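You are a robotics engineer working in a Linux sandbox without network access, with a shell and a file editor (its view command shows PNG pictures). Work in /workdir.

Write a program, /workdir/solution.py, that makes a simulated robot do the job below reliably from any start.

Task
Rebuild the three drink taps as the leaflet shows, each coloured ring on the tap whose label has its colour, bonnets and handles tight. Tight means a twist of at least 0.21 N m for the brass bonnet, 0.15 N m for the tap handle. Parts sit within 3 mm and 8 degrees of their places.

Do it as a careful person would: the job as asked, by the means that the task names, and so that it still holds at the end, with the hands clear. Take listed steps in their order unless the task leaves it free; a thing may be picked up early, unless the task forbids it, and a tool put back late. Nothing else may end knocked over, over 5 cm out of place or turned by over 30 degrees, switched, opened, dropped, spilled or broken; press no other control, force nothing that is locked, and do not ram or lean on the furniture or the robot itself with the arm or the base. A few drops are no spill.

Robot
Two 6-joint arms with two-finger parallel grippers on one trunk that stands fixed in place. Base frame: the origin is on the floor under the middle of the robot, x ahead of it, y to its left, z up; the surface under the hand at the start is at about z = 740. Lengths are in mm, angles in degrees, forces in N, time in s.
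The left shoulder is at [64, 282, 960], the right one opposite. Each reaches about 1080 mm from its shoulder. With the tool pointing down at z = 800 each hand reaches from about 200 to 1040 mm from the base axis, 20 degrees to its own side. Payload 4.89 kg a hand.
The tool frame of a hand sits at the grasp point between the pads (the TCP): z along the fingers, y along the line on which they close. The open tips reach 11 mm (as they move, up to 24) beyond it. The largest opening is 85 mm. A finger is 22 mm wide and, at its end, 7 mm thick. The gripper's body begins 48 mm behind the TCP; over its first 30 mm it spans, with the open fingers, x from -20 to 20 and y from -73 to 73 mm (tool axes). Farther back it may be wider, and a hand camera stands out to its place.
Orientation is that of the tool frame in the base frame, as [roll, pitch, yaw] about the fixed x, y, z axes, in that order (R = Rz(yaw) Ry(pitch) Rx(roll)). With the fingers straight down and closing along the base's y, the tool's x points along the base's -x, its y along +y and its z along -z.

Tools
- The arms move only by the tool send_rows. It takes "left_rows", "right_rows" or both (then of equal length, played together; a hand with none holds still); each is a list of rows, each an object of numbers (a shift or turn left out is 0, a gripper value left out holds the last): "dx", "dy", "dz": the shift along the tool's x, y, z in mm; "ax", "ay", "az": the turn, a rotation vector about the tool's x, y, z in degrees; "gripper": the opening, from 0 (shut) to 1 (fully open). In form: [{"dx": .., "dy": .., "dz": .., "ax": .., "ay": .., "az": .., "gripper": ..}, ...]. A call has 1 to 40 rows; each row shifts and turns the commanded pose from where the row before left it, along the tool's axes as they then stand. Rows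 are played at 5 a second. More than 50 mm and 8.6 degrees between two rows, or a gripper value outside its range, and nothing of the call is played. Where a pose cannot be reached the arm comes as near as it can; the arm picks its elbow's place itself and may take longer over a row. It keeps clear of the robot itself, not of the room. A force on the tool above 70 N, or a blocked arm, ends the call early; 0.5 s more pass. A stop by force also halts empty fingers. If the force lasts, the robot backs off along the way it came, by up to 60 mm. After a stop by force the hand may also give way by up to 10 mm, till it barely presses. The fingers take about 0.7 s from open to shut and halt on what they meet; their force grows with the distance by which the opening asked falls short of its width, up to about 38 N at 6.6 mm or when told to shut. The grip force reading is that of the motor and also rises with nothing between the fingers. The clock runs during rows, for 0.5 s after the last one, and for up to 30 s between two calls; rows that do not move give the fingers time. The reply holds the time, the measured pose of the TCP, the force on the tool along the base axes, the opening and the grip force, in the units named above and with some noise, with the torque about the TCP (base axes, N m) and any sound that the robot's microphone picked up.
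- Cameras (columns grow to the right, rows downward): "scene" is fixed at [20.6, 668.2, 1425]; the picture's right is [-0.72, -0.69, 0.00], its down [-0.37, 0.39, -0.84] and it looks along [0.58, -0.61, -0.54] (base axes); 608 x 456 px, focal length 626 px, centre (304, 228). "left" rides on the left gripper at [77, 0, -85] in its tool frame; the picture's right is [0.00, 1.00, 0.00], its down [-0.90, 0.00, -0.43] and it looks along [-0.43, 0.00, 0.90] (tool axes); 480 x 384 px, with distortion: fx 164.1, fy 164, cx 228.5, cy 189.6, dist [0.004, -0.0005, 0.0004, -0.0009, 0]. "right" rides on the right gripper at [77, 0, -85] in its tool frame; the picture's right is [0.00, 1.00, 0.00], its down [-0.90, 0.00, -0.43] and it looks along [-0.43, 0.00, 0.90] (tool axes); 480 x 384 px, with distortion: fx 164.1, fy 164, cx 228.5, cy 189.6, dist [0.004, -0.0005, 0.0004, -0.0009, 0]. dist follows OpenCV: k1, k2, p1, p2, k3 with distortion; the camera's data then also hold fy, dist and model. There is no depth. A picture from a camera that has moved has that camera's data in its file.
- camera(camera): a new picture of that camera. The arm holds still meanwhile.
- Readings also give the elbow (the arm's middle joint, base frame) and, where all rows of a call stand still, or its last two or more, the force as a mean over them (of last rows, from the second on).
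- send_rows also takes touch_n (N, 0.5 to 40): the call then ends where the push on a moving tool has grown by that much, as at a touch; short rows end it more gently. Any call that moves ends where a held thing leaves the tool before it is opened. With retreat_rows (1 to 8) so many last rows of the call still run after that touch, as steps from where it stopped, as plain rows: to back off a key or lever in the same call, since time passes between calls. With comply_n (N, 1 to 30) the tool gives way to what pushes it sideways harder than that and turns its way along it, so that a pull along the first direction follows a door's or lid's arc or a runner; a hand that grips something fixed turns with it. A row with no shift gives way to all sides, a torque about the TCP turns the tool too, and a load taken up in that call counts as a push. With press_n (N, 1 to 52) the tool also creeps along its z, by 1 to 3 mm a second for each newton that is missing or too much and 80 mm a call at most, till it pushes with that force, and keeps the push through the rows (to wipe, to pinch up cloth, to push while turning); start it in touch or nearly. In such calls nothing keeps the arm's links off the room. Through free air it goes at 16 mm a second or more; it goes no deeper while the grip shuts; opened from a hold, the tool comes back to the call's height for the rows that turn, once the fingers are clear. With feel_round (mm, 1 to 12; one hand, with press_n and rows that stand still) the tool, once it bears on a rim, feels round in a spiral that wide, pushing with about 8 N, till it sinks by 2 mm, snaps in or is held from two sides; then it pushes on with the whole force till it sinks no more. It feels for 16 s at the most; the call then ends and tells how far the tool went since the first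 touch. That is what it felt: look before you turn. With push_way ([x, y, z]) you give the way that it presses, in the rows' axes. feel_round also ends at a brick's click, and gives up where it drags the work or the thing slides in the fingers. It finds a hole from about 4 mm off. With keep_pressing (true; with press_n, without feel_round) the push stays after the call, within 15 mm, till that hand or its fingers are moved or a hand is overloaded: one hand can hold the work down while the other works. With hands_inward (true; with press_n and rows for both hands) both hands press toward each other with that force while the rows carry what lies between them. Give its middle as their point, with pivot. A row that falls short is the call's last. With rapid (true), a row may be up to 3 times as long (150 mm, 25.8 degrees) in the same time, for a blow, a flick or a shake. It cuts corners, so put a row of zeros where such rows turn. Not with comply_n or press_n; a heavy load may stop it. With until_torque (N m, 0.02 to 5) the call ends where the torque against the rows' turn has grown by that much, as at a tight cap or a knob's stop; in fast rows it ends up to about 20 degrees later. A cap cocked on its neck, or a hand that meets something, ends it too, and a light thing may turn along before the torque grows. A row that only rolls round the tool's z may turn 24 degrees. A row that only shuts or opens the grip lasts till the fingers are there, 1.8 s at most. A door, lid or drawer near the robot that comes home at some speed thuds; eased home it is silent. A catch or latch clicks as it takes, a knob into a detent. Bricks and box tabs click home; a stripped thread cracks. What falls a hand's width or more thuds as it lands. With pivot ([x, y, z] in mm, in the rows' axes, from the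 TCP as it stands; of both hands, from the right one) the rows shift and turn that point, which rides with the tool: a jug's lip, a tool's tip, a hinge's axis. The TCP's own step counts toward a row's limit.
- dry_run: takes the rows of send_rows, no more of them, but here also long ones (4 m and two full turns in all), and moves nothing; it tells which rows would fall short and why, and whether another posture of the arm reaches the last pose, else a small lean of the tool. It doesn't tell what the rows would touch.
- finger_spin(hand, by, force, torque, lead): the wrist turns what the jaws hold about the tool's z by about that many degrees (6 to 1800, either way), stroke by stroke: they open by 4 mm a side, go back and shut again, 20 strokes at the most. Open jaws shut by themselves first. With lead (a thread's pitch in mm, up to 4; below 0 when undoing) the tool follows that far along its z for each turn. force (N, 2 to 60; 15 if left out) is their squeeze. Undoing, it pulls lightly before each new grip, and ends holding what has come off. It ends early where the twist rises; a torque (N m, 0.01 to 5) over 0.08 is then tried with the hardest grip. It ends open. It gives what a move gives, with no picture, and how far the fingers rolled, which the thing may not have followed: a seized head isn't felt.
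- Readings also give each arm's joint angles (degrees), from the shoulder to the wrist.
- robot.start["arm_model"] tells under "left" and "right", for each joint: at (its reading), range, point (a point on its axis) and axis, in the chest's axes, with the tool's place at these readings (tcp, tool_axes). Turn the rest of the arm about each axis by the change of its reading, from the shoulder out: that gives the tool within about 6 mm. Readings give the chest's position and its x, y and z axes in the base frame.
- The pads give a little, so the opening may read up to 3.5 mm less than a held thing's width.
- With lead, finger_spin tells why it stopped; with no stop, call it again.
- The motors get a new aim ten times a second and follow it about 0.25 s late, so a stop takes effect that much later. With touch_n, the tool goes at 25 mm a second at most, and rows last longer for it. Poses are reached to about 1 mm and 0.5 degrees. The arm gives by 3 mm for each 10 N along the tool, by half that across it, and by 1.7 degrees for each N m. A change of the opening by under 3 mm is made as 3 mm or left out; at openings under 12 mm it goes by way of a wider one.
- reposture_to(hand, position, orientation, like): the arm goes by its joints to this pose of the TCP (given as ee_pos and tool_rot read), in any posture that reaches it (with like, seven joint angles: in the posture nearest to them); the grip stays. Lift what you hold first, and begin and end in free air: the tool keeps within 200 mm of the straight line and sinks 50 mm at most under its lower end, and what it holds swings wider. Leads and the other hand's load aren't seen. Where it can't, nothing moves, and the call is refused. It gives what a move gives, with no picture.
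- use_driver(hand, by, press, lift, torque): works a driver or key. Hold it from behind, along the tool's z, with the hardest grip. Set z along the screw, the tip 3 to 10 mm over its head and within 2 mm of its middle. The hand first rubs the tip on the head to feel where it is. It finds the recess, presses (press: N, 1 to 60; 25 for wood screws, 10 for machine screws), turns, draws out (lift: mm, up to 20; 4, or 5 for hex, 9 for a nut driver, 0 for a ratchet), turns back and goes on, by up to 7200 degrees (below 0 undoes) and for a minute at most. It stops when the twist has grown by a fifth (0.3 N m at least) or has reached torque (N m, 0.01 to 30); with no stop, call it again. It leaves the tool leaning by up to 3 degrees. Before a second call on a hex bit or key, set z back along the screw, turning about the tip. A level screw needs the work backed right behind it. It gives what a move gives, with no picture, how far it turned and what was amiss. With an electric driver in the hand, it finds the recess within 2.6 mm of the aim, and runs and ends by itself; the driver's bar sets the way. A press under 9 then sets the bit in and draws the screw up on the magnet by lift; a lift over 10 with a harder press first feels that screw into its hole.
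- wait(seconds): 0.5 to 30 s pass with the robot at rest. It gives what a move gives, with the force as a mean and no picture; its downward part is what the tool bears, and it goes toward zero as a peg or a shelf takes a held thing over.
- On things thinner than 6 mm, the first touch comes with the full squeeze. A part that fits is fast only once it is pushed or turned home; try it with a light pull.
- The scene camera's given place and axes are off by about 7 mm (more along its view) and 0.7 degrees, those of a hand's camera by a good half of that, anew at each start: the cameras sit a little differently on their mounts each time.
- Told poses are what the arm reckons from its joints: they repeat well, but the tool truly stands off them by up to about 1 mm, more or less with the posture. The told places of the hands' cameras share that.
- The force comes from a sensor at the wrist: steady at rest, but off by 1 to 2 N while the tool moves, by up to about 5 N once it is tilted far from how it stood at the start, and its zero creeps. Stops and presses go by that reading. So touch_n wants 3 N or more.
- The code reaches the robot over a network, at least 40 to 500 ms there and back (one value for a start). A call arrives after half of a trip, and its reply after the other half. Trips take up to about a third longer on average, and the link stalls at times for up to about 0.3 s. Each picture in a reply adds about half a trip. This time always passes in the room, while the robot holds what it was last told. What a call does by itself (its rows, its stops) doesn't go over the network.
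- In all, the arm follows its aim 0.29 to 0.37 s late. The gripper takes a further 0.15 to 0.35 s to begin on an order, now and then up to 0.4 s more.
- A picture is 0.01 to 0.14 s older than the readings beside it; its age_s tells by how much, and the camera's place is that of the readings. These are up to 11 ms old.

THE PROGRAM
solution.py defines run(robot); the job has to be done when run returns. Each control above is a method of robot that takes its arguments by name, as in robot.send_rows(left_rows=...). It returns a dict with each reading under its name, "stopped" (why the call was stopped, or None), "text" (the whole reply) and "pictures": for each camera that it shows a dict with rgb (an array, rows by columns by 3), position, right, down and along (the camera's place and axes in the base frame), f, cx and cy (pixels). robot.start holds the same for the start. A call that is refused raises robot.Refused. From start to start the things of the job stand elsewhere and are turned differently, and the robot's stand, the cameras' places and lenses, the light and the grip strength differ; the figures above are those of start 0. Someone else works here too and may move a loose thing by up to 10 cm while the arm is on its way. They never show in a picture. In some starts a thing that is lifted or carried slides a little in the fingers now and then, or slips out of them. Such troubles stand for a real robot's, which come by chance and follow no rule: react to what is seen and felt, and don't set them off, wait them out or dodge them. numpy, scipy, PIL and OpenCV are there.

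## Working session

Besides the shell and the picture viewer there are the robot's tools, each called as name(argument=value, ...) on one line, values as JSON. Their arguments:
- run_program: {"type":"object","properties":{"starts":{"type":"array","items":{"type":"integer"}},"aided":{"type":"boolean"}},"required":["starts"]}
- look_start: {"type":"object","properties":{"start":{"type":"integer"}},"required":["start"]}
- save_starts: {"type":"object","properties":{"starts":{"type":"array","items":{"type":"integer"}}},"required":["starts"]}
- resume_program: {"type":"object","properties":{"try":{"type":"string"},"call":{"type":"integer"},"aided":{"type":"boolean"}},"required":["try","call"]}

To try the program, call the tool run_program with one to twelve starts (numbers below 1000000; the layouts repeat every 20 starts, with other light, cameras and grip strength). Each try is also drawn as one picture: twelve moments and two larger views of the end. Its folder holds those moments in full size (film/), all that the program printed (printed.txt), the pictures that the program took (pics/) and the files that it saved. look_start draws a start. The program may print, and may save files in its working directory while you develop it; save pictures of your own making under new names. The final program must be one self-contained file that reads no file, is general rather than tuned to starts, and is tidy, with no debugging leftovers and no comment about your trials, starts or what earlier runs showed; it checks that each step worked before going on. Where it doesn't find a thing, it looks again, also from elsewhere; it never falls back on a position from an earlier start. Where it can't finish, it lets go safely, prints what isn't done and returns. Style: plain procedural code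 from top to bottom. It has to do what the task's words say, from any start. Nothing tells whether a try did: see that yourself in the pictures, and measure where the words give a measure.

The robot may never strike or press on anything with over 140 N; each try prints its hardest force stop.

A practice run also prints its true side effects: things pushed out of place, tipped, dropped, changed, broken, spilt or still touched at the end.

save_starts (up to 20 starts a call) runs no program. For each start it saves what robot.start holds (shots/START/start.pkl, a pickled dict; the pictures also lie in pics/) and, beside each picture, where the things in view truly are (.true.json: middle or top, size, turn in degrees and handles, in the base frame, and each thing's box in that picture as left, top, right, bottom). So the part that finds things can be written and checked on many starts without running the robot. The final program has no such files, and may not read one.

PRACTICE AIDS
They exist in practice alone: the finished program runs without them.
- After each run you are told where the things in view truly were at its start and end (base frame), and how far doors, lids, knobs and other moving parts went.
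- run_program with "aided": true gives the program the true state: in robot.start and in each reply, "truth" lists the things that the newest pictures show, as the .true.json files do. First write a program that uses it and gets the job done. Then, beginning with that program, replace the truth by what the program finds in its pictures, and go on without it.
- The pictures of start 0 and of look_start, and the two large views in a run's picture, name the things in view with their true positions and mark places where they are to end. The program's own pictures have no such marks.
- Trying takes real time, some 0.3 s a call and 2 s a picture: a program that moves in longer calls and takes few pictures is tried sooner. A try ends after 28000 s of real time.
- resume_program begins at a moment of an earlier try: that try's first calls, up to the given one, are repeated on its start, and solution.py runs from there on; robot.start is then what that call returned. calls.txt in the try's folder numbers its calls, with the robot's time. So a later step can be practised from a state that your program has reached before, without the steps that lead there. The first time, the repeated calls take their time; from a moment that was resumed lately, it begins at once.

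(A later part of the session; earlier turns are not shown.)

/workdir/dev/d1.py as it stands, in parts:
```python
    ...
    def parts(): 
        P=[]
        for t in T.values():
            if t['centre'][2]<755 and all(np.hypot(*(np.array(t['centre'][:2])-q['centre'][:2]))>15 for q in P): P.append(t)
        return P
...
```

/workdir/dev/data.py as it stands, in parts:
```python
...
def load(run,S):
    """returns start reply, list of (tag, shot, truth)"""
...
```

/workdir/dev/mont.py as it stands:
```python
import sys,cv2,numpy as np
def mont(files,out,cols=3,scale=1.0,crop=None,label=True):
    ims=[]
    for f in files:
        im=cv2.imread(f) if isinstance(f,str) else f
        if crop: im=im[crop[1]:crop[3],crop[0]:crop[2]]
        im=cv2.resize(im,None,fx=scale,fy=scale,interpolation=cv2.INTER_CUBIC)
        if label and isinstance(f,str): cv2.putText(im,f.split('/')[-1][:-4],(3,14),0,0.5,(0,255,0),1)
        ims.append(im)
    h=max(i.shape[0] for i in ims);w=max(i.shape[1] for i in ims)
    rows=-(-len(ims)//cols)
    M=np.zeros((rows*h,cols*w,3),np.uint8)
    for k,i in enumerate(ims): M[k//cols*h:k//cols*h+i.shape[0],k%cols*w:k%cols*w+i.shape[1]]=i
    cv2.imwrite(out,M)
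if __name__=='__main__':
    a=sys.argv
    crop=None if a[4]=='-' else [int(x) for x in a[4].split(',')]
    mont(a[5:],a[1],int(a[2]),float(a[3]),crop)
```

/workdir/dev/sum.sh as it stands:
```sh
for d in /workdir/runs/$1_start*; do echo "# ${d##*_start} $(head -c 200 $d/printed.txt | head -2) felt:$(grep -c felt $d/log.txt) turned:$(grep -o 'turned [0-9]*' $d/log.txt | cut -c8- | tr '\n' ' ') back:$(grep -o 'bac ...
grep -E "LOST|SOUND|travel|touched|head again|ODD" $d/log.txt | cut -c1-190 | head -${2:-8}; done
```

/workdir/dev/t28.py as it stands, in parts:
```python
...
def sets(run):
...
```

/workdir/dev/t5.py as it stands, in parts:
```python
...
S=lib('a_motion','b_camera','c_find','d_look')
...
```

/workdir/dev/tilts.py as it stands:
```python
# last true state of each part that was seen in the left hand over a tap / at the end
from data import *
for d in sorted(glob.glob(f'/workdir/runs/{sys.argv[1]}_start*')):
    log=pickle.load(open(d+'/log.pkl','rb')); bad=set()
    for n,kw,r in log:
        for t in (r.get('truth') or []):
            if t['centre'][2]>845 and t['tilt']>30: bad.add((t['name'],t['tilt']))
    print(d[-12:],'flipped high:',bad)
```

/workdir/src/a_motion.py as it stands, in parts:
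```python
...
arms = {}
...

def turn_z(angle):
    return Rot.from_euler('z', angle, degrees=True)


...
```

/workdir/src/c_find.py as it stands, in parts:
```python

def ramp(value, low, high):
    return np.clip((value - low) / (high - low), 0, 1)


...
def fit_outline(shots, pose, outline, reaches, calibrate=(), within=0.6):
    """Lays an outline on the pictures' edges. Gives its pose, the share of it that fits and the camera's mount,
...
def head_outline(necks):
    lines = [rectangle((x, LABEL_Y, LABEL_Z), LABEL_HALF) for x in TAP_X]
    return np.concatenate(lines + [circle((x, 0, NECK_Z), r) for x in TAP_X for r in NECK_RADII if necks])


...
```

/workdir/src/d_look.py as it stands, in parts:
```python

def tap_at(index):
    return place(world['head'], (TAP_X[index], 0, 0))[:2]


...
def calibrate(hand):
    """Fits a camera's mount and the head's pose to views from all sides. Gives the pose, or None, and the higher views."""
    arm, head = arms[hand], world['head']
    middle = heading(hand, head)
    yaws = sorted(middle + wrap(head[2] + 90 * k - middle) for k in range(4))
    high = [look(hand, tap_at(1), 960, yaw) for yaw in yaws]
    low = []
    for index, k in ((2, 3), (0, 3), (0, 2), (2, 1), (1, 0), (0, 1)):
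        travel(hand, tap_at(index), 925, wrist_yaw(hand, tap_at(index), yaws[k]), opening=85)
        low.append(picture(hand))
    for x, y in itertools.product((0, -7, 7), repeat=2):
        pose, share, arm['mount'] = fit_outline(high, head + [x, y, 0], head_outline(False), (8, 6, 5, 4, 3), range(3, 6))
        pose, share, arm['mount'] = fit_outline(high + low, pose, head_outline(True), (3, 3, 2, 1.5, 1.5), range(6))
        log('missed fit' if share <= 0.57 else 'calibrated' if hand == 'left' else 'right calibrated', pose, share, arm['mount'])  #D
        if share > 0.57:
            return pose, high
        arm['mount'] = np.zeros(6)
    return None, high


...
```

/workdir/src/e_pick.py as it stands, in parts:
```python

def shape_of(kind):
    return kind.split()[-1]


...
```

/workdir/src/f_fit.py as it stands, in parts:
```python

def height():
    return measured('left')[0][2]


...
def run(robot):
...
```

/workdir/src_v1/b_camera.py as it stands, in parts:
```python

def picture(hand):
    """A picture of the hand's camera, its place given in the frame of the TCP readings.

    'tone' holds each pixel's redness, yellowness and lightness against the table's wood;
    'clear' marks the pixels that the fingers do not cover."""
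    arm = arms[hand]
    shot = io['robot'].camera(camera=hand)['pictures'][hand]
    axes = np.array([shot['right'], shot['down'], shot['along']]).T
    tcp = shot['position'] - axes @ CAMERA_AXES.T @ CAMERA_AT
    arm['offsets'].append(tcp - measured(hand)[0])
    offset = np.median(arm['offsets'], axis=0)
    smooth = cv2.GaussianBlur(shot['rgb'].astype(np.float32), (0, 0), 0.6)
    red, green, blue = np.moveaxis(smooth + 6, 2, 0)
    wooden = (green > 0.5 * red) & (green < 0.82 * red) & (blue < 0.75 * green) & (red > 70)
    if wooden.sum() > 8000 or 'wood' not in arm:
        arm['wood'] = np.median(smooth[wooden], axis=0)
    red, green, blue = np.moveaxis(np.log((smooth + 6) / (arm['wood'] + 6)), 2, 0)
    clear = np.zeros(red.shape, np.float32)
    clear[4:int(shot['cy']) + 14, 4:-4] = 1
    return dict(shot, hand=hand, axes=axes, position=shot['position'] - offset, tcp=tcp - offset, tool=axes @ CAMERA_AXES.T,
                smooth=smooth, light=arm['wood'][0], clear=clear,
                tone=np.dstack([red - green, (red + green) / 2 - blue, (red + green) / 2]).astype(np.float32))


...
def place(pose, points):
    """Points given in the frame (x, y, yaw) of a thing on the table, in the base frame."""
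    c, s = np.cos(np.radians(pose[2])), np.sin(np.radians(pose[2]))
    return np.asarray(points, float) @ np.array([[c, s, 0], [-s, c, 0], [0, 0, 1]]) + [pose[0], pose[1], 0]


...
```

run_program(starts=[214,227,228,230,231,232,233,234,247,248,253,254], aided=true)

```text
start 214: the program ran to its end; ended at 992 s after 518 calls; force stops 0; side effects: none; picture: runs/035_start214/film.png
truly, at the start (base frame, mm): tap head middle [578.0, 32.0, 796.0], turned -4.0 degrees; tap lever middle [537.0, 236.0, 777.0], turned -70.0 degrees; nylon bush middle [407.0, -164.0, 744.0], turned -129.0 degrees; blue ring middle [467.0, -244.0, 747.0], turned -113.0 degrees; tap lever middle [593.0, 256.0, 777.0], turned -70.0 degrees; nylon bush middle [701.0, -304.0, 744.0], turned -87.0 degrees; red ring middle [660.0, -297.0, 747.0], turned -121.0 degrees; tap lever middle [649.0, 277.0, 777.0], turned -70.0 degrees; nylon bush middle [559.0, -231.0, 744.0], turned 127.0 degrees; yellow ring middle [470.0, -308.0, 747.0], turned 90.0 degrees; brass bonnet middle [632.0, -108.0, 750.0], turned 52.0 degrees; tap handle middle [516.0, 292.0, 810.0], turned 110.0 degrees; brass bonnet middle [553.0, -178.0, 750.0], turned -49.0 degrees; tap handle middle [572.0, 313.0, 810.0], turned 110.0 degrees; brass bonnet middle [682.0, -170.0, 750.0], turned 113.0 degrees; tap handle middle [629.0, 333.0, 810.0], turned 110.0 degrees
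truly, at the end (base frame, mm): tap head middle [578.0, 32.0, 796.0], turned -4.0 degrees; blue ring middle [487.0, 19.0, 872.0], turned -105.0 degrees; red ring middle [577.0, 12.0, 872.0], turned -120.0 degrees; yellow ring middle [666.0, 5.0, 872.0], turned 84.0 degrees; brass bonnet middle [577.0, 12.0, 854.0], turned 18.0 degrees; tap handle middle [487.0, 19.0, 925.0], turned 50.0 degrees; brass bonnet middle [487.0, 19.0, 854.0], turned -47.0 degrees; tap handle middle [577.0, 12.0, 925.0], turned 49.0 degrees; brass bonnet middle [666.0, 5.0, 854.0], turned 107.0 degrees; tap handle middle [666.0, 5.0, 925.0], turned 34.0 degrees; drying rack middle [583.0, 284.0, 758.0], turned -70.0 degrees

start 227: the program ran to its end; ended at 1020 s after 525 calls; force stops 0; side effects: none; picture: runs/035_start227/film.png
truly, at the start (base frame, mm): tap head middle [604.0, 56.0, 796.0], turned -72.0 degrees; tap lever middle [535.0, 331.0, 777.0], turned -109.0 degrees; nylon bush middle [673.0, -204.0, 744.0], turned 149.0 degrees; blue ring middle [594.0, -199.0, 747.0], turned 58.0 degrees; tap lever middle [592.0, 311.0, 777.0], turned -109.0 degrees; nylon bush middle [431.0, 48.0, 744.0], turned -125.0 degrees; red ring middle [726.0, -270.0, 747.0], turned -158.0 degrees; tap lever middle [648.0, 292.0, 777.0], turned -109.0 degrees; nylon bush middle [681.0, -149.0, 744.0], turned 110.0 degrees; yellow ring middle [534.0, -276.0, 747.0], turned -178.0 degrees; brass bonnet middle [398.0, -258.0, 750.0], turned 137.0 degrees; tap handle middle [555.0, 388.0, 810.0], turned 71.0 degrees; brass bonnet middle [478.0, -290.0, 750.0], turned 21.0 degrees; tap handle middle [611.0, 368.0, 810.0], turned 71.0 degrees; brass bonnet middle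 [537.0, -339.0, 750.0], turned -11.0 degrees; tap handle middle [668.0, 348.0, 810.0], turned 71.0 degrees
truly, at the end (base frame, mm): tap head middle [603.0, 55.0, 796.0], turned -72.0 degrees; blue ring middle [557.0, 135.0, 872.0], turned 60.0 degrees; red ring middle [584.0, 49.0, 872.0], turned -158.0 degrees; yellow ring middle [611.0, -37.0, 872.0], turned 177.0 degrees; brass bonnet middle [557.0, 135.0, 854.0], turned 132.0 degrees; tap handle middle [557.0, 135.0, 925.0], turned -12.0 degrees; brass bonnet middle [584.0, 49.0, 854.0], turned 13.0 degrees; tap handle middle [584.0, 49.0, 925.0], turned -18.0 degrees; brass bonnet middle [611.0, -37.0, 854.0], turned -16.0 degrees; tap handle middle [611.0, -37.0, 925.0], turned -26.0 degrees; grind collar middle [595.0, 655.0, 755.0], turned 90.0 degrees; drying rack middle [602.0, 340.0, 758.0], turned -109.0 degrees

start 228: the program ran to its end; ended at 1040 s after 537 calls; force stops 0; side effects: none; picture: runs/035_start228/film.png
truly, at the start (base frame, mm): tap head middle [531.0, 35.0, 796.0], turned 12.0 degrees; tap lever middle [530.0, 274.0, 777.0], turned -115.0 degrees; nylon bush middle [715.0, -246.0, 744.0], turned -43.0 degrees; blue ring middle [533.0, -114.0, 747.0], turned 23.0 degrees; tap lever middle [585.0, 248.0, 777.0], turned -115.0 degrees; nylon bush middle [634.0, -253.0, 744.0], turned -90.0 degrees; red ring middle [641.0, -116.0, 747.0], turned -79.0 degrees; tap lever middle [639.0, 223.0, 777.0], turned -115.0 degrees; nylon bush middle [581.0, -153.0, 744.0], turned 118.0 degrees; yellow ring middle [613.0, -207.0, 747.0], turned -42.0 degrees; brass bonnet middle [488.0, -309.0, 750.0], turned -121.0 degrees; tap handle middle [556.0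, 328.0, 810.0], turned 65.0 degrees; brass bonnet middle [650.0, -423.0, 750.0], turned 155.0 degrees; tap handle middle [610.0, 303.0, 810.0], turned 65.0 degrees; brass bonnet middle [434.0, -192.0, 750.0], turned 27.0 degrees; tap handle middle [664.0, 277.0, 810.0], turned 65.0 degrees
truly, at the end (base frame, mm): tap head middle [531.0, 35.0, 796.0], turned 12.0 degrees; blue ring middle [447.0, -4.0, 872.0], turned 31.0 degrees; red ring middle [535.0, 16.0, 872.0], turned -72.0 degrees; yellow ring middle [623.0, 34.0, 872.0], turned -42.0 degrees; brass bonnet middle [535.0, 16.0, 854.0], turned -120.0 degrees; tap handle middle [447.0, -4.0, 925.0], turned 71.0 degrees; brass bonnet middle [623.0, 35.0, 854.0], turned 138.0 degrees; tap handle middle [535.0, 16.0, 925.0], turned 60.0 degrees; brass bonnet middle [447.0, -4.0, 854.0], turned 28.0 degrees; tap handle middle [623.0, 35.0, 925.0], turned 72.0 degrees; catch cup middle [515.0, 560.0, 769.0], turned -90.0 degrees; thumb nut middle [515.0, 640.0, 747.0], turned 90.0 degrees; grind collar middle [595.0, 605.0, 755.0], turned 90.0 degrees; ring burr middle [590.0, 705.0, 754.0], turned -90.0 degrees

start 230: the program ran to its end; ended at 923 s after 521 calls; force stops 0; side effects: none; picture: runs/035_start230/film.png
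truly, at the start (base frame, mm): tap head middle [670.0, 90.0, 796.0], turned -90.0 degrees; tap lever middle [664.0, 285.0, 777.0], turned -86.0 degrees; nylon bush middle [677.0, -97.0, 744.0], turned 70.0 degrees; blue ring middle [602.0, -319.0, 747.0], turned 172.0 degrees; tap lever middle [724.0, 289.0, 777.0], turned -86.0 degrees; nylon bush middle [795.0, 187.0, 744.0], turned -19.0 degrees; red ring middle [545.0, -92.0, 747.0], turned 33.0 degrees; tap lever middle [784.0, 293.0, 777.0], turned -86.0 degrees; nylon bush middle [476.0, 33.0, 744.0], turned -161.0 degrees; yellow ring middle [450.0, 80.0, 747.0], turned -107.0 degrees; brass bonnet middle [538.0, -293.0, 750.0], turned 75.0 degrees; tap handle middle [660.0, 345.0, 810.0], turned 94.0 degrees; brass bonnet middle [561.0, -205.0, 750.0], turned 61.0 degrees; tap handle middle [720.0, 349.0, 810.0], turned 94.0 degrees; brass bonnet middle [720.0, -190.0, 750.0], turned -93.0 degrees; tap handle middle [780.0, 353.0, 810.0], turned 94.0 degrees
truly, at the end (base frame, mm): tap head middle [670.0, 90.0, 796.0], turned -90.0 degrees; blue ring middle [650.0, 180.0, 872.0], turned 179.0 degrees; red ring middle [649.0, 90.0, 872.0], turned 33.0 degrees; yellow ring middle [649.0, 1.0, 872.0], turned -107.0 degrees; brass bonnet middle [650.0, 90.0, 854.0], turned 68.0 degrees; tap handle middle [650.0, 180.0, 925.0], turned -40.0 degrees; brass bonnet middle [650.0, 180.0, 854.0], turned 63.0 degrees; tap handle middle [650.0, 90.0, 925.0], turned -38.0 degrees; brass bonnet middle [649.0, 0.0, 854.0], turned -101.0 degrees; tap handle middle [649.0, 1.0, 925.0], turned -36.0 degrees

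start 231: the program ran to its end; ended at 1141 s after 544 calls; force stops 0; side effects: none; picture: runs/035_start231/film.png
truly, at the start (base frame, mm): tap head middle [733.0, 110.0, 796.0], turned -100.0 degrees; tap lever middle [617.0, 321.0, 777.0], turned -59.0 degrees; nylon bush middle [568.0, 230.0, 744.0], turned 70.0 degrees; blue ring middle [648.0, -146.0, 747.0], turned 60.0 degrees; tap lever middle [668.0, 353.0, 777.0], turned -59.0 degrees; nylon bush middle [702.0, -163.0, 744.0], turned 166.0 degrees; red ring middle [655.0, -202.0, 747.0], turned 133.0 degrees; tap lever middle [719.0, 384.0, 777.0], turned -59.0 degrees; nylon bush middle [529.0, -187.0, 744.0], turned 47.0 degrees; yellow ring middle [580.0, 10.0, 747.0], turned 114.0 degrees; brass bonnet middle [800.0, -89.0, 750.0], turned 113.0 degrees; tap handle middle [585.0, 372.0, 810.0], turned 121.0 degrees; brass bonnet middle [804.0, -246.0, 750.0], turned -109.0 degrees; tap handle middle [636.0, 404.0, 810.0], turned 121.0 degrees; brass bonnet middle [524.0, 29.0, 750.0], turned 34.0 degrees; tap handle middle [688.0, 435.0, 810.0], turned 121.0 degrees
truly, at the end (base frame, mm): tap head middle [733.0, 110.0, 796.0], turned -100.0 degrees; blue ring middle [728.0, 202.0, 872.0], turned 90.0 degrees; red ring middle [713.0, 114.0, 872.0], turned 133.0 degrees; tap lever middle [698.0, 25.0, 861.0], turned -103.0 degrees; yellow ring middle [698.0, 25.0, 872.0], turned 115.0 degrees; brass bonnet middle [713.0, 114.0, 854.0], turned 101.0 degrees; tap handle middle [729.0, 202.0, 925.0], turned -47.0 degrees; brass bonnet middle [698.0, 25.0, 854.0], turned -114.0 degrees; tap handle middle [713.0, 114.0, 925.0], turned -53.0 degrees; brass bonnet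 middle [729.0, 202.0, 854.0], turned 28.0 degrees; tap handle middle [698.0, 25.0, 925.0], turned -44.0 degrees; catch cup middle [615.0, 660.0, 769.0], turned -90.0 degrees; drying rack middle [652.0, 378.0, 758.0], turned -59.0 degrees

start 232: the program ran to its end; ended at 1005 s after 519 calls; force stops 0; side effects: none; picture: runs/035_start232/film.png
truly, at the start (base frame, mm): tap head middle [516.0, 8.0, 796.0], turned 168.0 degrees; tap lever middle [606.0, 255.0, 777.0], turned -56.0 degrees; nylon bush middle [716.0, -104.0, 744.0], turned 148.0 degrees; blue ring middle [394.0, -269.0, 747.0], turned 23.0 degrees; tap lever middle [656.0, 289.0, 777.0], turned -56.0 degrees; nylon bush middle [445.0, -223.0, 744.0], turned 57.0 degrees; red ring middle [736.0, -38.0, 747.0], turned -167.0 degrees; tap lever middle [705.0, 323.0, 777.0], turned -56.0 degrees; nylon bush middle [708.0, 129.0, 744.0], turned 96.0 degrees; yellow ring middle [663.0, -196.0, 747.0], turned 162.0 degrees; brass bonnet middle [602.0, -221.0, 750.0], turned -174.0 degrees; tap handle middle [573.0, 305.0, 810.0], turned 124.0 degrees; brass bonnet middle [671.0, -287.0, 750.0], turned -140.0 degrees; tap handle middle [622.0, 338.0, 810.0], turned 124.0 degrees; brass bonnet middle [468.0, -291.0, 750.0], turned -88.0 degrees; tap handle middle [672.0, 372.0, 810.0], turned 124.0 degrees
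truly, at the end (base frame, mm): tap head middle [517.0, 8.0, 796.0], turned 168.0 degrees; blue ring middle [609.0, 8.0, 872.0], turned 25.0 degrees; red ring middle [521.0, 28.0, 872.0], turned 141.0 degrees; yellow ring middle [433.0, 47.0, 872.0], turned 159.0 degrees; brass bonnet middle [521.0, 28.0, 854.0], turned -158.0 degrees; tap handle middle [609.0, 8.0, 925.0], turned -147.0 degrees; brass bonnet middle [433.0, 47.0, 854.0], turned -67.0 degrees; tap handle middle [521.0, 28.0, 925.0], turned -132.0 degrees; brass bonnet middle [609.0, 8.0, 854.0], turned -96.0 degrees; tap handle middle [433.0, 47.0, 925.0], turned -141.0 degrees

start 233: the program ran to its end; ended at 1154 s after 563 calls; force stops 0; side effects: none; picture: runs/035_start233/film.png
truly, at the start (base frame, mm): tap head middle [768.0, 44.0, 796.0], turned -87.0 degrees; tap lever middle [612.0, 252.0, 777.0], turned -71.0 degrees; nylon bush middle [631.0, -1.0, 744.0], turned -14.0 degrees; blue ring middle [698.0, -175.0, 747.0], turned 66.0 degrees; tap lever middle [669.0, 271.0, 777.0], turned -71.0 degrees; nylon bush middle [497.0, -57.0, 744.0], turned 16.0 degrees; red ring middle [475.0, -168.0, 747.0], turned -68.0 degrees; tap lever middle [726.0, 290.0, 777.0], turned -71.0 degrees; nylon bush middle [829.0, -284.0, 744.0], turned 96.0 degrees; yellow ring middle [642.0, -348.0, 747.0], turned 175.0 degrees; brass bonnet middle [679.0, -296.0, 750.0], turned 66.0 degrees; tap handle middle [593.0, 309.0, 810.0], turned 109.0 degrees; brass bonnet middle [776.0, -181.0, 750.0], turned -144.0 degrees; tap handle middle [650.0, 328.0, 810.0], turned 109.0 degrees; brass bonnet middle [753.0, -286.0, 750.0], turned 166.0 degrees; tap handle middle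 [706.0, 347.0, 810.0], turned 109.0 degrees
truly, at the end (base frame, mm): tap head middle [767.0, 44.0, 796.0], turned -87.0 degrees; blue ring middle [742.0, 134.0, 872.0], turned 71.0 degrees; red ring middle [747.0, 44.0, 872.0], turned -59.0 degrees; yellow ring middle [752.0, -46.0, 872.0], turned -178.0 degrees; brass bonnet middle [747.0, 43.0, 854.0], turned 66.0 degrees; tap handle middle [742.0, 133.0, 925.0], turned -28.0 degrees; brass bonnet middle [743.0, 133.0, 854.0], turned -154.0 degrees; tap handle middle [747.0, 43.0, 925.0], turned -41.0 degrees; brass bonnet middle [752.0, -47.0, 854.0], turned 169.0 degrees; tap handle middle [752.0, -47.0, 925.0], turned -42.0 degrees; catch cup middle [615.0, 610.0, 769.0], turned -90.0 degrees

start 234: the program ran to its end; ended at 1147 s after 514 calls; force stops 0; side effects: none; picture: runs/035_start234/film.png
truly, at the start (base frame, mm): tap head middle [578.0, 32.0, 796.0], turned -4.0 degrees; tap lever middle [537.0, 236.0, 777.0], turned -70.0 degrees; nylon bush middle [407.0, -164.0, 744.0], turned -129.0 degrees; blue ring middle [467.0, -244.0, 747.0], turned -113.0 degrees; tap lever middle [593.0, 256.0, 777.0], turned -70.0 degrees; nylon bush middle [701.0, -304.0, 744.0], turned -87.0 degrees; red ring middle [660.0, -297.0, 747.0], turned -121.0 degrees; tap lever middle [649.0, 277.0, 777.0], turned -70.0 degrees; nylon bush middle [559.0, -231.0, 744.0], turned 127.0 degrees; yellow ring middle [470.0, -308.0, 747.0], turned 90.0 degrees; brass bonnet middle [632.0, -108.0, 750.0], turned 52.0 degrees; tap handle middle [516.0, 292.0, 810.0], turned 110.0 degrees; brass bonnet middle [553.0, -178.0, 750.0], turned -49.0 degrees; tap handle middle [572.0,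 313.0, 810.0], turned 110.0 degrees; brass bonnet middle [682.0, -170.0, 750.0], turned 113.0 degrees; tap handle middle [629.0, 333.0, 810.0], turned 110.0 degrees
truly, at the end (base frame, mm): tap head middle [578.0, 32.0, 796.0], turned -4.0 degrees; blue ring middle [486.0, 19.0, 872.0], turned -113.0 degrees; red ring middle [576.0, 12.0, 872.0], turned -120.0 degrees; yellow ring middle [666.0, 6.0, 872.0], turned 91.0 degrees; brass bonnet middle [576.0, 12.0, 854.0], turned 45.0 degrees; tap handle middle [487.0, 19.0, 925.0], turned 58.0 degrees; brass bonnet middle [486.0, 19.0, 854.0], turned -55.0 degrees; tap handle middle [576.0, 12.0, 925.0], turned 48.0 degrees; brass bonnet middle [666.0, 6.0, 854.0], turned 107.0 degrees; tap handle middle [666.0, 6.0, 925.0], turned 45.0 degrees

start 247: the program ran to its end; ended at 958 s after 509 calls; force stops 0; side effects: none; picture: runs/035_start247/film.png
truly, at the start (base frame, mm): tap head middle [604.0, 56.0, 796.0], turned -72.0 degrees; tap lever middle [535.0, 331.0, 777.0], turned -109.0 degrees; nylon bush middle [673.0, -204.0, 744.0], turned 149.0 degrees; blue ring middle [594.0, -199.0, 747.0], turned 58.0 degrees; tap lever middle [592.0, 311.0, 777.0], turned -109.0 degrees; nylon bush middle [431.0, 48.0, 744.0], turned -125.0 degrees; red ring middle [726.0, -270.0, 747.0], turned -158.0 degrees; tap lever middle [648.0, 292.0, 777.0], turned -109.0 degrees; nylon bush middle [681.0, -149.0, 744.0], turned 110.0 degrees; yellow ring middle [534.0, -276.0, 747.0], turned -178.0 degrees; brass bonnet middle [398.0, -258.0, 750.0], turned 137.0 degrees; tap handle middle [555.0, 388.0, 810.0], turned 71.0 degrees; brass bonnet middle [478.0, -290.0, 750.0], turned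 21.0 degrees; tap handle middle [611.0, 368.0, 810.0], turned 71.0 degrees; brass bonnet middle [537.0, -339.0, 750.0], turned -11.0 degrees; tap handle middle [668.0, 348.0, 810.0], turned 71.0 degrees
truly, at the end (base frame, mm): tap head middle [603.0, 56.0, 796.0], turned -73.0 degrees; blue ring middle [557.0, 136.0, 872.0], turned 60.0 degrees; red ring middle [583.0, 50.0, 872.0], turned -153.0 degrees; yellow ring middle [610.0, -36.0, 872.0], turned -164.0 degrees; brass bonnet middle [557.0, 136.0, 854.0], turned 133.0 degrees; tap handle middle [557.0, 136.0, 925.0], turned -11.0 degrees; brass bonnet middle [584.0, 50.0, 854.0], turned 21.0 degrees; tap handle middle [584.0, 50.0, 925.0], turned -18.0 degrees; brass bonnet middle [611.0, -36.0, 854.0], turned -11.0 degrees; tap handle middle [611.0, -36.0, 925.0], turned -22.0 degrees; grind collar middle [595.0, 655.0, 755.0], turned 90.0 degrees; drying rack middle [602.0, 340.0, 758.0], turned -109.0 degrees

start 248: the program ran to its end; ended at 1325 s after 569 calls; force stops 0; side effects: none; picture: runs/035_start248/film.png
truly, at the start (base frame, mm): tap head middle [531.0, 35.0, 796.0], turned 12.0 degrees; tap lever middle [530.0, 274.0, 777.0], turned -115.0 degrees; nylon bush middle [715.0, -245.0, 744.0], turned -43.0 degrees; blue ring middle [533.0, -114.0, 747.0], turned 24.0 degrees; tap lever middle [585.0, 249.0, 777.0], turned -115.0 degrees; nylon bush middle [634.0, -253.0, 744.0], turned -90.0 degrees; red ring middle [641.0, -116.0, 747.0], turned -79.0 degrees; tap lever middle [639.0, 223.0, 777.0], turned -115.0 degrees; nylon bush middle [581.0, -152.0, 744.0], turned 118.0 degrees; yellow ring middle [613.0, -206.0, 747.0], turned -42.0 degrees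; brass bonnet middle [489.0, -309.0, 750.0], turned -121.0 degrees; tap handle middle [556.0, 328.0, 810.0], turned 65.0 degrees; brass bonnet middle [650.0, -423.0, 750.0], turned 155.0 degrees; tap handle middle [610.0, 303.0, 810.0], turned 65.0 degrees; brass bonnet middle [434.0, -192.0, 750.0], turned 27.0 degrees; tap handle middle [664.0, 277.0, 810.0], turned 65.0 degrees
truly, at the end (base frame, mm): tap head middle [531.0, 35.0, 796.0], turned 13.0 degrees; blue ring middle [448.0, -4.0, 872.0], turned 32.0 degrees; red ring middle [536.0, 15.0, 872.0], turned -78.0 degrees; yellow ring middle [624.0, 36.0, 872.0], turned -40.0 degrees; brass bonnet middle [536.0, 16.0, 854.0], turned -130.0 degrees; tap handle middle [448.0, -4.0, 925.0], turned 65.0 degrees; brass bonnet middle [623.0, 35.0, 854.0], turned 142.0 degrees; tap handle middle [536.0, 16.0, 925.0], turned 57.0 degrees; brass bonnet middle [448.0, -4.0, 854.0], turned 28.0 degrees; tap handle middle [624.0, 35.0, 925.0], turned 67.0 degrees

start 253: the program ran to its end; ended at 1117 s after 569 calls; force stops 0; side effects: none; picture: runs/035_start253/film.png
truly, at the start (base frame, mm): tap head middle [768.0, 44.0, 796.0], turned -87.0 degrees; tap lever middle [612.0, 252.0, 777.0], turned -71.0 degrees; nylon bush middle [631.0, -1.0, 744.0], turned -14.0 degrees; blue ring middle [698.0, -175.0, 747.0], turned 66.0 degrees; tap lever middle [669.0, 271.0, 777.0], turned -71.0 degrees; nylon bush middle [497.0, -57.0, 744.0], turned 16.0 degrees; red ring middle [475.0, -168.0, 747.0], turned -68.0 degrees; tap lever middle [726.0, 290.0, 777.0], turned -71.0 degrees; nylon bush middle [829.0, -284.0, 744.0], turned 96.0 degrees; yellow ring middle [642.0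, -348.0, 747.0], turned 175.0 degrees; brass bonnet middle [679.0, -296.0, 750.0], turned 66.0 degrees; tap handle middle [593.0, 309.0, 810.0], turned 109.0 degrees; brass bonnet middle [776.0, -181.0, 750.0], turned -144.0 degrees; tap handle middle [650.0, 328.0, 810.0], turned 109.0 degrees; brass bonnet middle [753.0, -286.0, 750.0], turned 166.0 degrees; tap handle middle [706.0, 347.0, 810.0], turned 109.0 degrees
truly, at the end (base frame, mm): tap head middle [768.0, 44.0, 796.0], turned -87.0 degrees; blue ring middle [742.0, 133.0, 872.0], turned 70.0 degrees; red ring middle [747.0, 43.0, 872.0], turned -70.0 degrees; yellow ring middle [752.0, -47.0, 872.0], turned -178.0 degrees; brass bonnet middle [748.0, 43.0, 854.0], turned 59.0 degrees; tap handle middle [743.0, 133.0, 925.0], turned -33.0 degrees; brass bonnet middle [743.0, 133.0, 854.0], turned -145.0 degrees; tap handle middle [747.0, 43.0, 925.0], turned -31.0 degrees; brass bonnet middle [752.0, -47.0, 854.0], turned 169.0 degrees; tap handle middle [752.0, -47.0, 925.0], turned -40.0 degrees

start 254: the program ran to its end; ended at 1037 s after 501 calls; force stops 0; side effects: none; picture: runs/035_start254/film.png
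truly, at the start (base frame, mm): tap head middle [578.0, 32.0, 796.0], turned -4.0 degrees; tap lever middle [537.0, 235.0, 777.0], turned -70.0 degrees; nylon bush middle [407.0, -164.0, 744.0], turned -129.0 degrees; blue ring middle [467.0, -245.0, 747.0], turned -113.0 degrees; tap lever middle [593.0, 256.0, 777.0], turned -70.0 degrees; nylon bush middle [701.0, -304.0, 744.0], turned -87.0 degrees; red ring middle [659.0, -297.0, 747.0], turned -121.0 degrees; tap lever middle [649.0, 277.0, 777.0], turned -70.0 degrees; nylon bush middle [559.0, -231.0, 744.0], turned 127.0 degrees; yellow ring middle [470.0, -308.0, 747.0], turned 90.0 degrees; brass bonnet middle [632.0, -109.0, 750.0], turned 52.0 degrees; tap handle middle [516.0, 292.0, 810.0], turned 110.0 degrees; brass bonnet middle [552.0, -178.0, 750.0], turned -49.0 degrees; tap handle middle [572.0, 312.0, 810.0], turned 110.0 degrees; brass bonnet middle [682.0, -171.0, 750.0], turned 113.0 degrees; tap handle middle [629.0, 333.0, 810.0], turned 110.0 degrees
truly, at the end (base frame, mm): tap head middle [578.0, 31.0, 796.0], turned -4.0 degrees; blue ring middle [487.0, 18.0, 872.0], turned -113.0 degrees; red ring middle [576.0, 11.0, 872.0], turned -115.0 degrees; yellow ring middle [666.0, 5.0, 872.0], turned 92.0 degrees; brass bonnet middle [487.0, 18.0, 854.0], turned 42.0 degrees; tap handle middle [487.0, 18.0, 925.0], turned 53.0 degrees; brass bonnet middle [577.0, 11.0, 854.0], turned -46.0 degrees; tap handle middle [576.0, 12.0, 925.0], turned 41.0 degrees; brass bonnet middle [666.0, 5.0, 854.0], turned 108.0 degrees; tap handle middle [666.0, 5.0, 925.0], turned 50.0 degrees; drying rack middle [583.0, 284.0, 758.0], turned -70.0 degrees
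```

```bash
cd /workdir; sh dev/sum.sh 035 10; grep -hE "missed fit|sides" runs/035*/log.txt | cut -c1-90 | tr '\n' ';'; echo; grep -h "] rack \[" runs/035*/log.txt | awk '{print $NF}' | sort -n | head -5 | tr '\n' ' '; cd dev; python tilts.py 035 | grep -v "set()"
```

```text
# 214  felt:5 turned:1110 1125 1100 1480 1485 1499  back:-0.02 -0.23 -0.22 
# 227  felt:2 turned:1104 1098 1090 1482 1486 1491  back:-0.22 -0.19 -0.2 
# 228  felt:2 turned:1103 1107 1096 1480 1490 1476  back:-0.01 0.01 -0.18 
[306|398|552s] travel stopped stopped in row 5 (left hand): the held thing left the tool; the commanded pose is now the measured one [ 555.6 -139.7  795.9]
[306|399|552s] LOST bonnet [ 555.6 -139.7  795.9] 0.0
[316|412|571s] ODD stray bonnet [ 519.25 -208.5 ] 776 ('bonnet', ([ 519.47, -209.52]), None)
# 230  felt:1 turned:1109 1113 1128 1490 1486 1483  back:-0.03 -0.22 -0.23 
# 231  felt:2 turned:1113 1123 1090 1486 1492 1480  back:-0.18 -0.23 -0.16 
# 232  felt:2 turned:1095 1094 1090 1492 1478 1486  back:-0.22 -0.23 -0.19 
# 233  felt:3 turned:1105 1101 1127 1482 1490 1493  back:-0.18 -0.03 -0.02 
# 234  felt:0 turned:1134 1098 1104 1478 1486 1488  back:-0.18 -0.19 -0.24 
# 247  felt:2 turned:1102 1098 1088 1479 1485 1486  back:-0.2 -0.03 -0.19 
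# 248  felt:8 turned:1106 1116 1092 1484 1494 1482  back:-0.04 -0.16 -0.21 
[108|127|228s] ODD put back
# 253  felt:0 turned:1101 1121 1105 1486 1483 1489  back:-0.03 -0.18 -0.02 
# 254  felt:2 turned:1097 1103 1096 1478 1485 1484  back:-0.19 -0.02 -0.17 
[44|46|62s] missed fit [573.29   8.77 355.61] 0.44432773109243695 [  0.66  -0.45   0.04   ;[44|47|62s] missed fit [573.36   8.66 355.71] 0.4432773109243697 [  0.88  -0.53  -0.05   3;[44|48|62s] missed fit [573.52  15.47 355.68] 0.33016877637130804 [  0.42  -0.48   0.16   ;[44|49|62s] missed fit [564.89   8.16 355.7 ] 0.39769150052465896 [  0.2    0.71   0.41  -;[44|50|62s] missed fit [560.35  12.94 355.95] 0.38738738738738737 [ 0.55  0.08  0.1  -0.49;[44|51|62s] missed fit [561.73  21.28 355.96] 0.2782793414763675 [ 0.59 -0.22 -0.17  1.14 ;[44|52|62s] missed fit [575.09  15.67 358.23] 0.41288278775079196 [-0.13 -0.39  0.11  1.7 ;[47|59|72s] sides -0.61;[47|52|67s] sides -0.71;[47|52|66s] sides -0.69;[47|52|61s] sides -0.63;[48|53|76s] sides -0.56;[47|52|68s] sides -0.49;[47|52|70s] sides -0.57;[47|52|84s] sides -0.55;[47|52|64s] sides -0.68;[49|54|84s] sides -0.66;[45|47|63s] missed fit [745.6   44.13 272.71] 0.4257309941520468 [  0.14   0.26   0.09  -4;[48|54|69s] sides -0.65;[47|52|76s] sides -0.61;
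0.69 0.7 0.73 0.73 0.75 
```

```bash
cd /workdir; sed -n '/== lever 0/,/== bush 0/p' runs/035_start248/log.txt | cut -c1-130; cd dev; python - <<'E'
from data import *
log=pickle.load(open(f'/workdir/runs/035_start248/log.pkl','rb'))
for i,(n,kw,r) in enumerate(log):
    if n=='camera' and 85<i<190: print(i,r['left_ee_pos'][2],[(t['centre'],t['yaw'],t['tilt']) for t in r['truth'] if 'lever' in t['name'] and t['centre'][2]>800])
E
cat > t31.py <<'E'
from t28 import *
H0,H1=S.head_outline(False),S.head_outline(True)
def variant(v,shots,head):
    arm=S.arms['left']; arm['mount']=np.zeros(6); high=shots[:4]
    if v==0: head,share,arm['mount']=S.fit_outline(high,head,H0,(8,6,5,4,3),range(3,6))
    if v==1:
        head=S.fit_outline(high,head,H0,(10,8))[0]
        head,share,arm['mount']=S.fit_outline(high,head,H0,(8,6,5,4,3),range(3,6))
    if v==2: head,share,arm['mount']=S.fit_outline(high,head,H0,(14,12,10,8,6,5,4,3),range(3,6))
    if v==3:
        head,share,arm['mount']=S.fit_outline(shots,head,H0,(10,8,8,6,5,4,3),range(3,6))
    return S.fit_outline(shots,head,H1,(3,3,2,1.5,1.5),range(6))
def job2(run):
    res=[]
    for shots,rough,good in sets(run)[:1]:
        res.append((run[-12:],[sum(variant(v,shots,np.r_[S.place(rough,(*d,0))[:2],rough[2]])[1]<0.57 for d in ((0,0),(7,7),(7,-7),(-7,7),(-7,-7))) for v in range(4)]))
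    return res
if __name__=='__main__':
    cv2.setNumThreads(1); tot=0
    with mp.Pool(2) as p:
        for r in p.imap(job2,sorted(glob.glob('../runs/030_start21*')+glob.glob('../runs/031_start[12]*4')+glob.glob('../runs/033_start2[12][1458]')+glob.glob('../runs/034_*'))): print(r[0][0],[int(x) for x in r[0][1]],flush=True); tot=tot+np.array(r[0][1])
    print(tot)
E
OMP_NUM_THREADS=1 timeout 500 python t31.py
```

```text
[82|90|138s] == lever 0
[86|95|149s] rack [597.21 275.42 244.76] 0.81
[89|99|153s] rack near [-0.34  0.46  0.01] 0.86
[96|107|166s] head 0 0.86 [ 0.44 -0.25]
[98|110|172s] lowered [0.71 0.31 7.2 ] [0.1, 0.1, 0.7] stopped in row 9 (left hand): the force 
[99|112|189s] felt 3 [-0.19  1.11  8.1 ] [-1.1, -0.9, 6.4] 
[101|115|193s] lowered [-0.09  0.41  8.7 ] [0.2, 0.4, -0.7] stopped in row 3 (left hand): the force 
[102|117|210s] felt 4 [1.41 1.01 8.6 ] [-1.3, -0.7, 5.0] 
[104|120|214s] lowered [-0.29  0.41  9.1 ] [-0.1, -0.3, -3.6] stopped in row 3 (left hand): the force 
[105|122|222s] felt 6 [0.41 1.91 8.7 ] [-1.0, -0.3, -0.4] stopped in row 5 (left hand): it sank and bears again, or is
[107|125|226s] lowered [ 0.51 -0.19  9.  ] [-0.3, 0.1, 0.9] stopped in row 4 (left hand): the force 
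[108|127|228s] ODD put back
[114|134|241s] lowered [-0.45  0.24  8.  ] [0.3, 0.6, 0.0] stopped in row 13 (left hand): the force
[115|136|258s] felt 3 [0.05 1.54 8.1 ] [-2.3, -2.5, 6.7] 
[117|139|262s] lowered [0.25 1.04 7.8 ] [0.2, 0.5, 0.0] stopped in row 4 (left hand): the force 
[118|141|280s] felt 4 [-0.55 -1.26  7.8 ] [-1.4, 6.1, 4.9] 
[120|144|283s] lowered [-0.75 -1.06  7.8 ] [-0.5, 0.8, 0.1] stopped in row 4 (left hand): the force 
[121|146|301s] felt 6 [-2.15  2.54  7.5 ] [-4.2, -1.1, 5.4] 
[123|149|304s] lowered [0.15 1.34 7.9 ] [-3.4, 2.0, 0.7] stopped in row 4 (left hand): the force 
[126|153|310s] == lever 0
[129|157|314s] rack [596.53 275.66 244.12] 0.81
[132|161|318s] rack near [-0.58  0.29  0.  ] 0.82
[139|169|332s] head 0 0.91 [ 0.51 -0.06]
[141|172|337s] lowered [-0.19  0.21  7.1 ] [-0.3, 0.1, 0.7] stopped in row 9 (left hand): the force 
[142|174|349s] felt 3 [-1.49  0.61  0.3 ] [0.0, 0.4, 0.6] stopped in row 5 (left hand): it sank and bears again, or is
[144|177|352s] == lever 1
[147|181|357s] rack [597.09 275.55 243.96] 0.81
[150|185|361s] rack near [ 0.44 -0.18  0.07] 0.86
[157|193|374s] head 1 0.92 [ 0.55 -0.27]
[159|196|380s] lowered [ 0.23 -0.42  6.1 ] [-0.3, 1.2, 0.5] stopped in row 10 (left hand): the force
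[160|198|386s] felt 3 [1.13 0.68 0.8 ] [-0.5, 0.3, 0.6] stopped in row 5 (left hand): it sank and bears again, or is
[162|201|390s] == lever 2
[165|205|394s] rack [596.75 275.31 243.92] 0.81
[168|209|399s] rack near [-0.31  0.4   0.18] 1.0
[175|217|412s] head 2 0.91 [0.05 0.45]
[177|220|418s] lowered [0.16 0.06 1.4 ] [-0.4, 0.4, 0.8] stopped in row 11 (left hand): the force
[179|223|421s] == bush 0
030_start212 [3, 2, 2, 2]
030_start213 [3, 1, 2, 3]
031_start124 [2, 1, 1, 0]
031_start214 [4, 3, 4, 4]
033_start215 [2, 1, 2, 2]
033_start218 [2, 2, 2, 3]
033_start221 [2, 2, 3, 3]
033_start224 [2, 0, 2, 0]
033_start225 [2, 1, 1, 0]
034_start227 [2, 0, 1, 1]
034_start228 [3, 2, 5, 1]
034_start229 [0, 0, 0, 0]
[27 15 25 19]Traceback (most recent call last):
  File "<stdin>", line 4, in <module>
KeyError: 'left_ee_pos'
```

```bash
cd /workdir; cd dev; python - <<'E'
from data import *
log=pickle.load(open(f'/workdir/runs/035_start248/log.pkl','rb'))
for i,(n,kw,r) in enumerate(log):
    if n=='camera' and 85<i<200: print(i,[(t['centre'],t['yaw'],t['tilt']) for t in r['truth'] if 'lever' in t['name'] and t['centre'][2]>800])
E
cd ..; python - <<'E'
def sub(p,a,b):
    s=open(p).read(); assert s.count(a)==1,(p,a,s.count(a)); open(p,'w').write(s.replace(a,b))
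sub('src/d_look.py','''        pose, share, arm['mount'] = fit_outline(high, head + [x, y, 0], head_outline(False), (8, 6, 5, 4, 3), range(3, 6))
''','''        pose = fit_outline(high, head + [x, y, 0], head_outline(False), (10, 8))[0]
        pose, _, arm['mount'] = fit_outline(high, pose, head_outline(False), (8, 6, 5, 4, 3), range(3, 6))
''')
s=open('src/a_motion.py').read()
old=s[:s.index("def turn_z")]
new='''"""Rebuilds the three drink taps in the leaflet's order: levers, bushes, bonnets, coloured rings, handles.

Everything is found with the hand cameras. The left hand assembles; the right hand brings over far parts.
Lengths are in mm and angles in degrees. The pose of a thing on the table is (x, y, yaw).
"""
import itertools

import cv2
import numpy as np
from scipy.optimize import least_squares
from scipy.spatial.transform import Rotation as Rot

# The robot.
CAMERA_AT = np.array([76.87, 0.0, -85.0])
CAMERA_AXES = np.array([[0, -0.9028, -0.43], [1, 0, 0], [0, -0.43, 0.9028]])
WRIST_LIMIT, REACH = 170.0, 860.0
PARK = {'left': (420, 520, 1100), 'right': (300, -690, 1100)}

# The table: its height, the middle and half size of the mapped part, and the views (x, y, yaw) that cover it.
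TABLE = 740.0
AREA, MAP_STEP = ((680.0, 50.0), (440.0, 620.0)), 5.0
PARTS_LEFT_LIMIT = 500.0
VIEWS = {'left': ((520, 320, 0), (760, 320, 0), (780, 60, 0), (690, -140, -25), (490, -250, -20), (520, 30, 0)),
         'right': ((520, -330, 0), (760, -330, 0), (800, -100, 15))}
VIEW_Z, SIGHT = 1030.0, 620.0

# The tap head, the rack and the leaflet, each in its own frame, and the boxes that the hand keeps clear of.
TAP_X = (-90.0, 0.0, 90.0)
NECK_Z, NECK_RADII = 852.0, (11.05, 6.8)
LABEL_Y, LABEL_Z, LABEL_HALF = -47.1, 752.2, (36.9, 11.9)
RACK_Z, RACK_HALF = 762.0, (55.0, 85.0)
RACK_X, RACK_Y = {'lever': 30.0, 'handle': -30.0}, (-60.0, 0.0, 60.0)
LEAFLET_HALF, LEAFLET_LEAN = 210.0, 0.6
BLOCKS = (('head', (-146, -62, 730), (146, 101, 753)), ('head', (-146, 38, 730), (146, 101, 847)),
          ('head', (-106, -52, 730), (106, 40, 815)), ('head', (-107, -17, 730), (107, 40, 895)),
          ('rack', (-56, -86, 730), (56, 86, 763)), ('rack', (24, -66, 730), (36, 66, 810)),
          ('rack', (-46, -76, 730), (-14, 76, 858)), ('leaflet', (0, -225, 730), (200, 225, 1010)))

# The loose parts: height and radius, their tones against wood, and how well they have to match in a picture.
SHAPES, HOLE_RADIUS = {'bush': (8.0, 10.5), 'ring': (14.0, 12.0), 'bonnet': (21.0, 15.4)}, 4.5
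COLOURS = ('blue', 'red', 'yellow')
HUES = {'red': (0.98, -0.03, -0.2), 'blue': (-0.62, -0.74, -0.26), 'yellow': (-0.2, 0.95, 0.25), 'white': (-0.58, -0.68, 0.45)}
TONE_WEIGHT = np.array([2.0, 1.2, 1.0])
GOOD_MATCH, PLAIN_FACE = 0.6, {'bush': 0.04, 'ring': 0.04, 'bonnet': 0.28}

# For each kind: its width in the jaws, the opening for it, and the TCP's height when taking it, when carrying it,
# over the tap and when it has gone down as far as it goes without turning.
HOLD = {'lever': dict(width=7.9, opening=30, take=812, carry=975, hover=925, seat=895),
        'bush': dict(width=20.8, opening=40, take=765, carry=945, hover=924, seat=877.5),
        'bonnet': dict(width=30.4, opening=47, take=766, carry=945, hover=924, seat=876.4),
        'ring': dict(width=24.0, opening=42, take=766, carry=945, hover=925, seat=890.4),
        'handle': dict(width=28.3, opening=48, take=848, carry=1070, hover=985, seat=967)}
LOW_CARRY = 30.0
# Where the right hand likes to turn a fallen part over, and its lean before and after.
TIP_AT, TIP_FROM, TIP_TO = (500.0, -280.0), -12.0, 68.0
# For each thread: the TCP's height for turning it, its least length in degrees, and the twists (N m) that are
# safely tight and that are aimed for.
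THREAD = {'bonnet': dict(hold=871, turn=720, enough=0.27, firm=0.38), 'handle': dict(hold=962, turn=1080, enough=0.24, firm=0.32)}

io = {}     # the robot and its latest reply
arms = {}   # for each hand: its commanded pose, its camera's mount and what it holds
world = {}  # what has been found and done so far


# Moving the arms

'''
sub('src/a_motion.py',old,new)
for p,first,title in (('src/b_camera.py','def picture','Pictures and geometry'),('src/c_find.py','def ramp','Finding things in pictures'),('src/d_look.py','def tap_at','Looking round'),('src/e_pick.py','def shape_of','Picking up and carrying'),('src/f_fit.py','def height','Assembling')):
    s=open(p).read(); print(p,repr(s[:40]))
E
```

```text
88 []
94 []
98 []
106 [([447.0, -3.0, 883.0], -168.0, 0)]
156 []
160 []
168 [([447.0, -3.0, 890.0], -151.0, 0)]
180 [([447.0, -4.0, 861.0], -163.0, 2)]
184 [([447.0, -4.0, 861.0], -163.0, 2)]
192 [([447.0, -4.0, 861.0], -163.0, 2), ([535.0, 15.0, 890.0], -160.0, 0)]
src/b_camera.py '\n\ndef picture(hand):\n    """A picture of'
src/c_find.py '\n\ndef ramp(value, low, high):\n    return'
src/d_look.py '\n\ndef tap_at(index):\n    return place(wo'
src/e_pick.py '\n\ndef shape_of(kind):\n    return kind.sp'
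src/f_fit.py "\n\ndef height():\n    return measured('lef"
```

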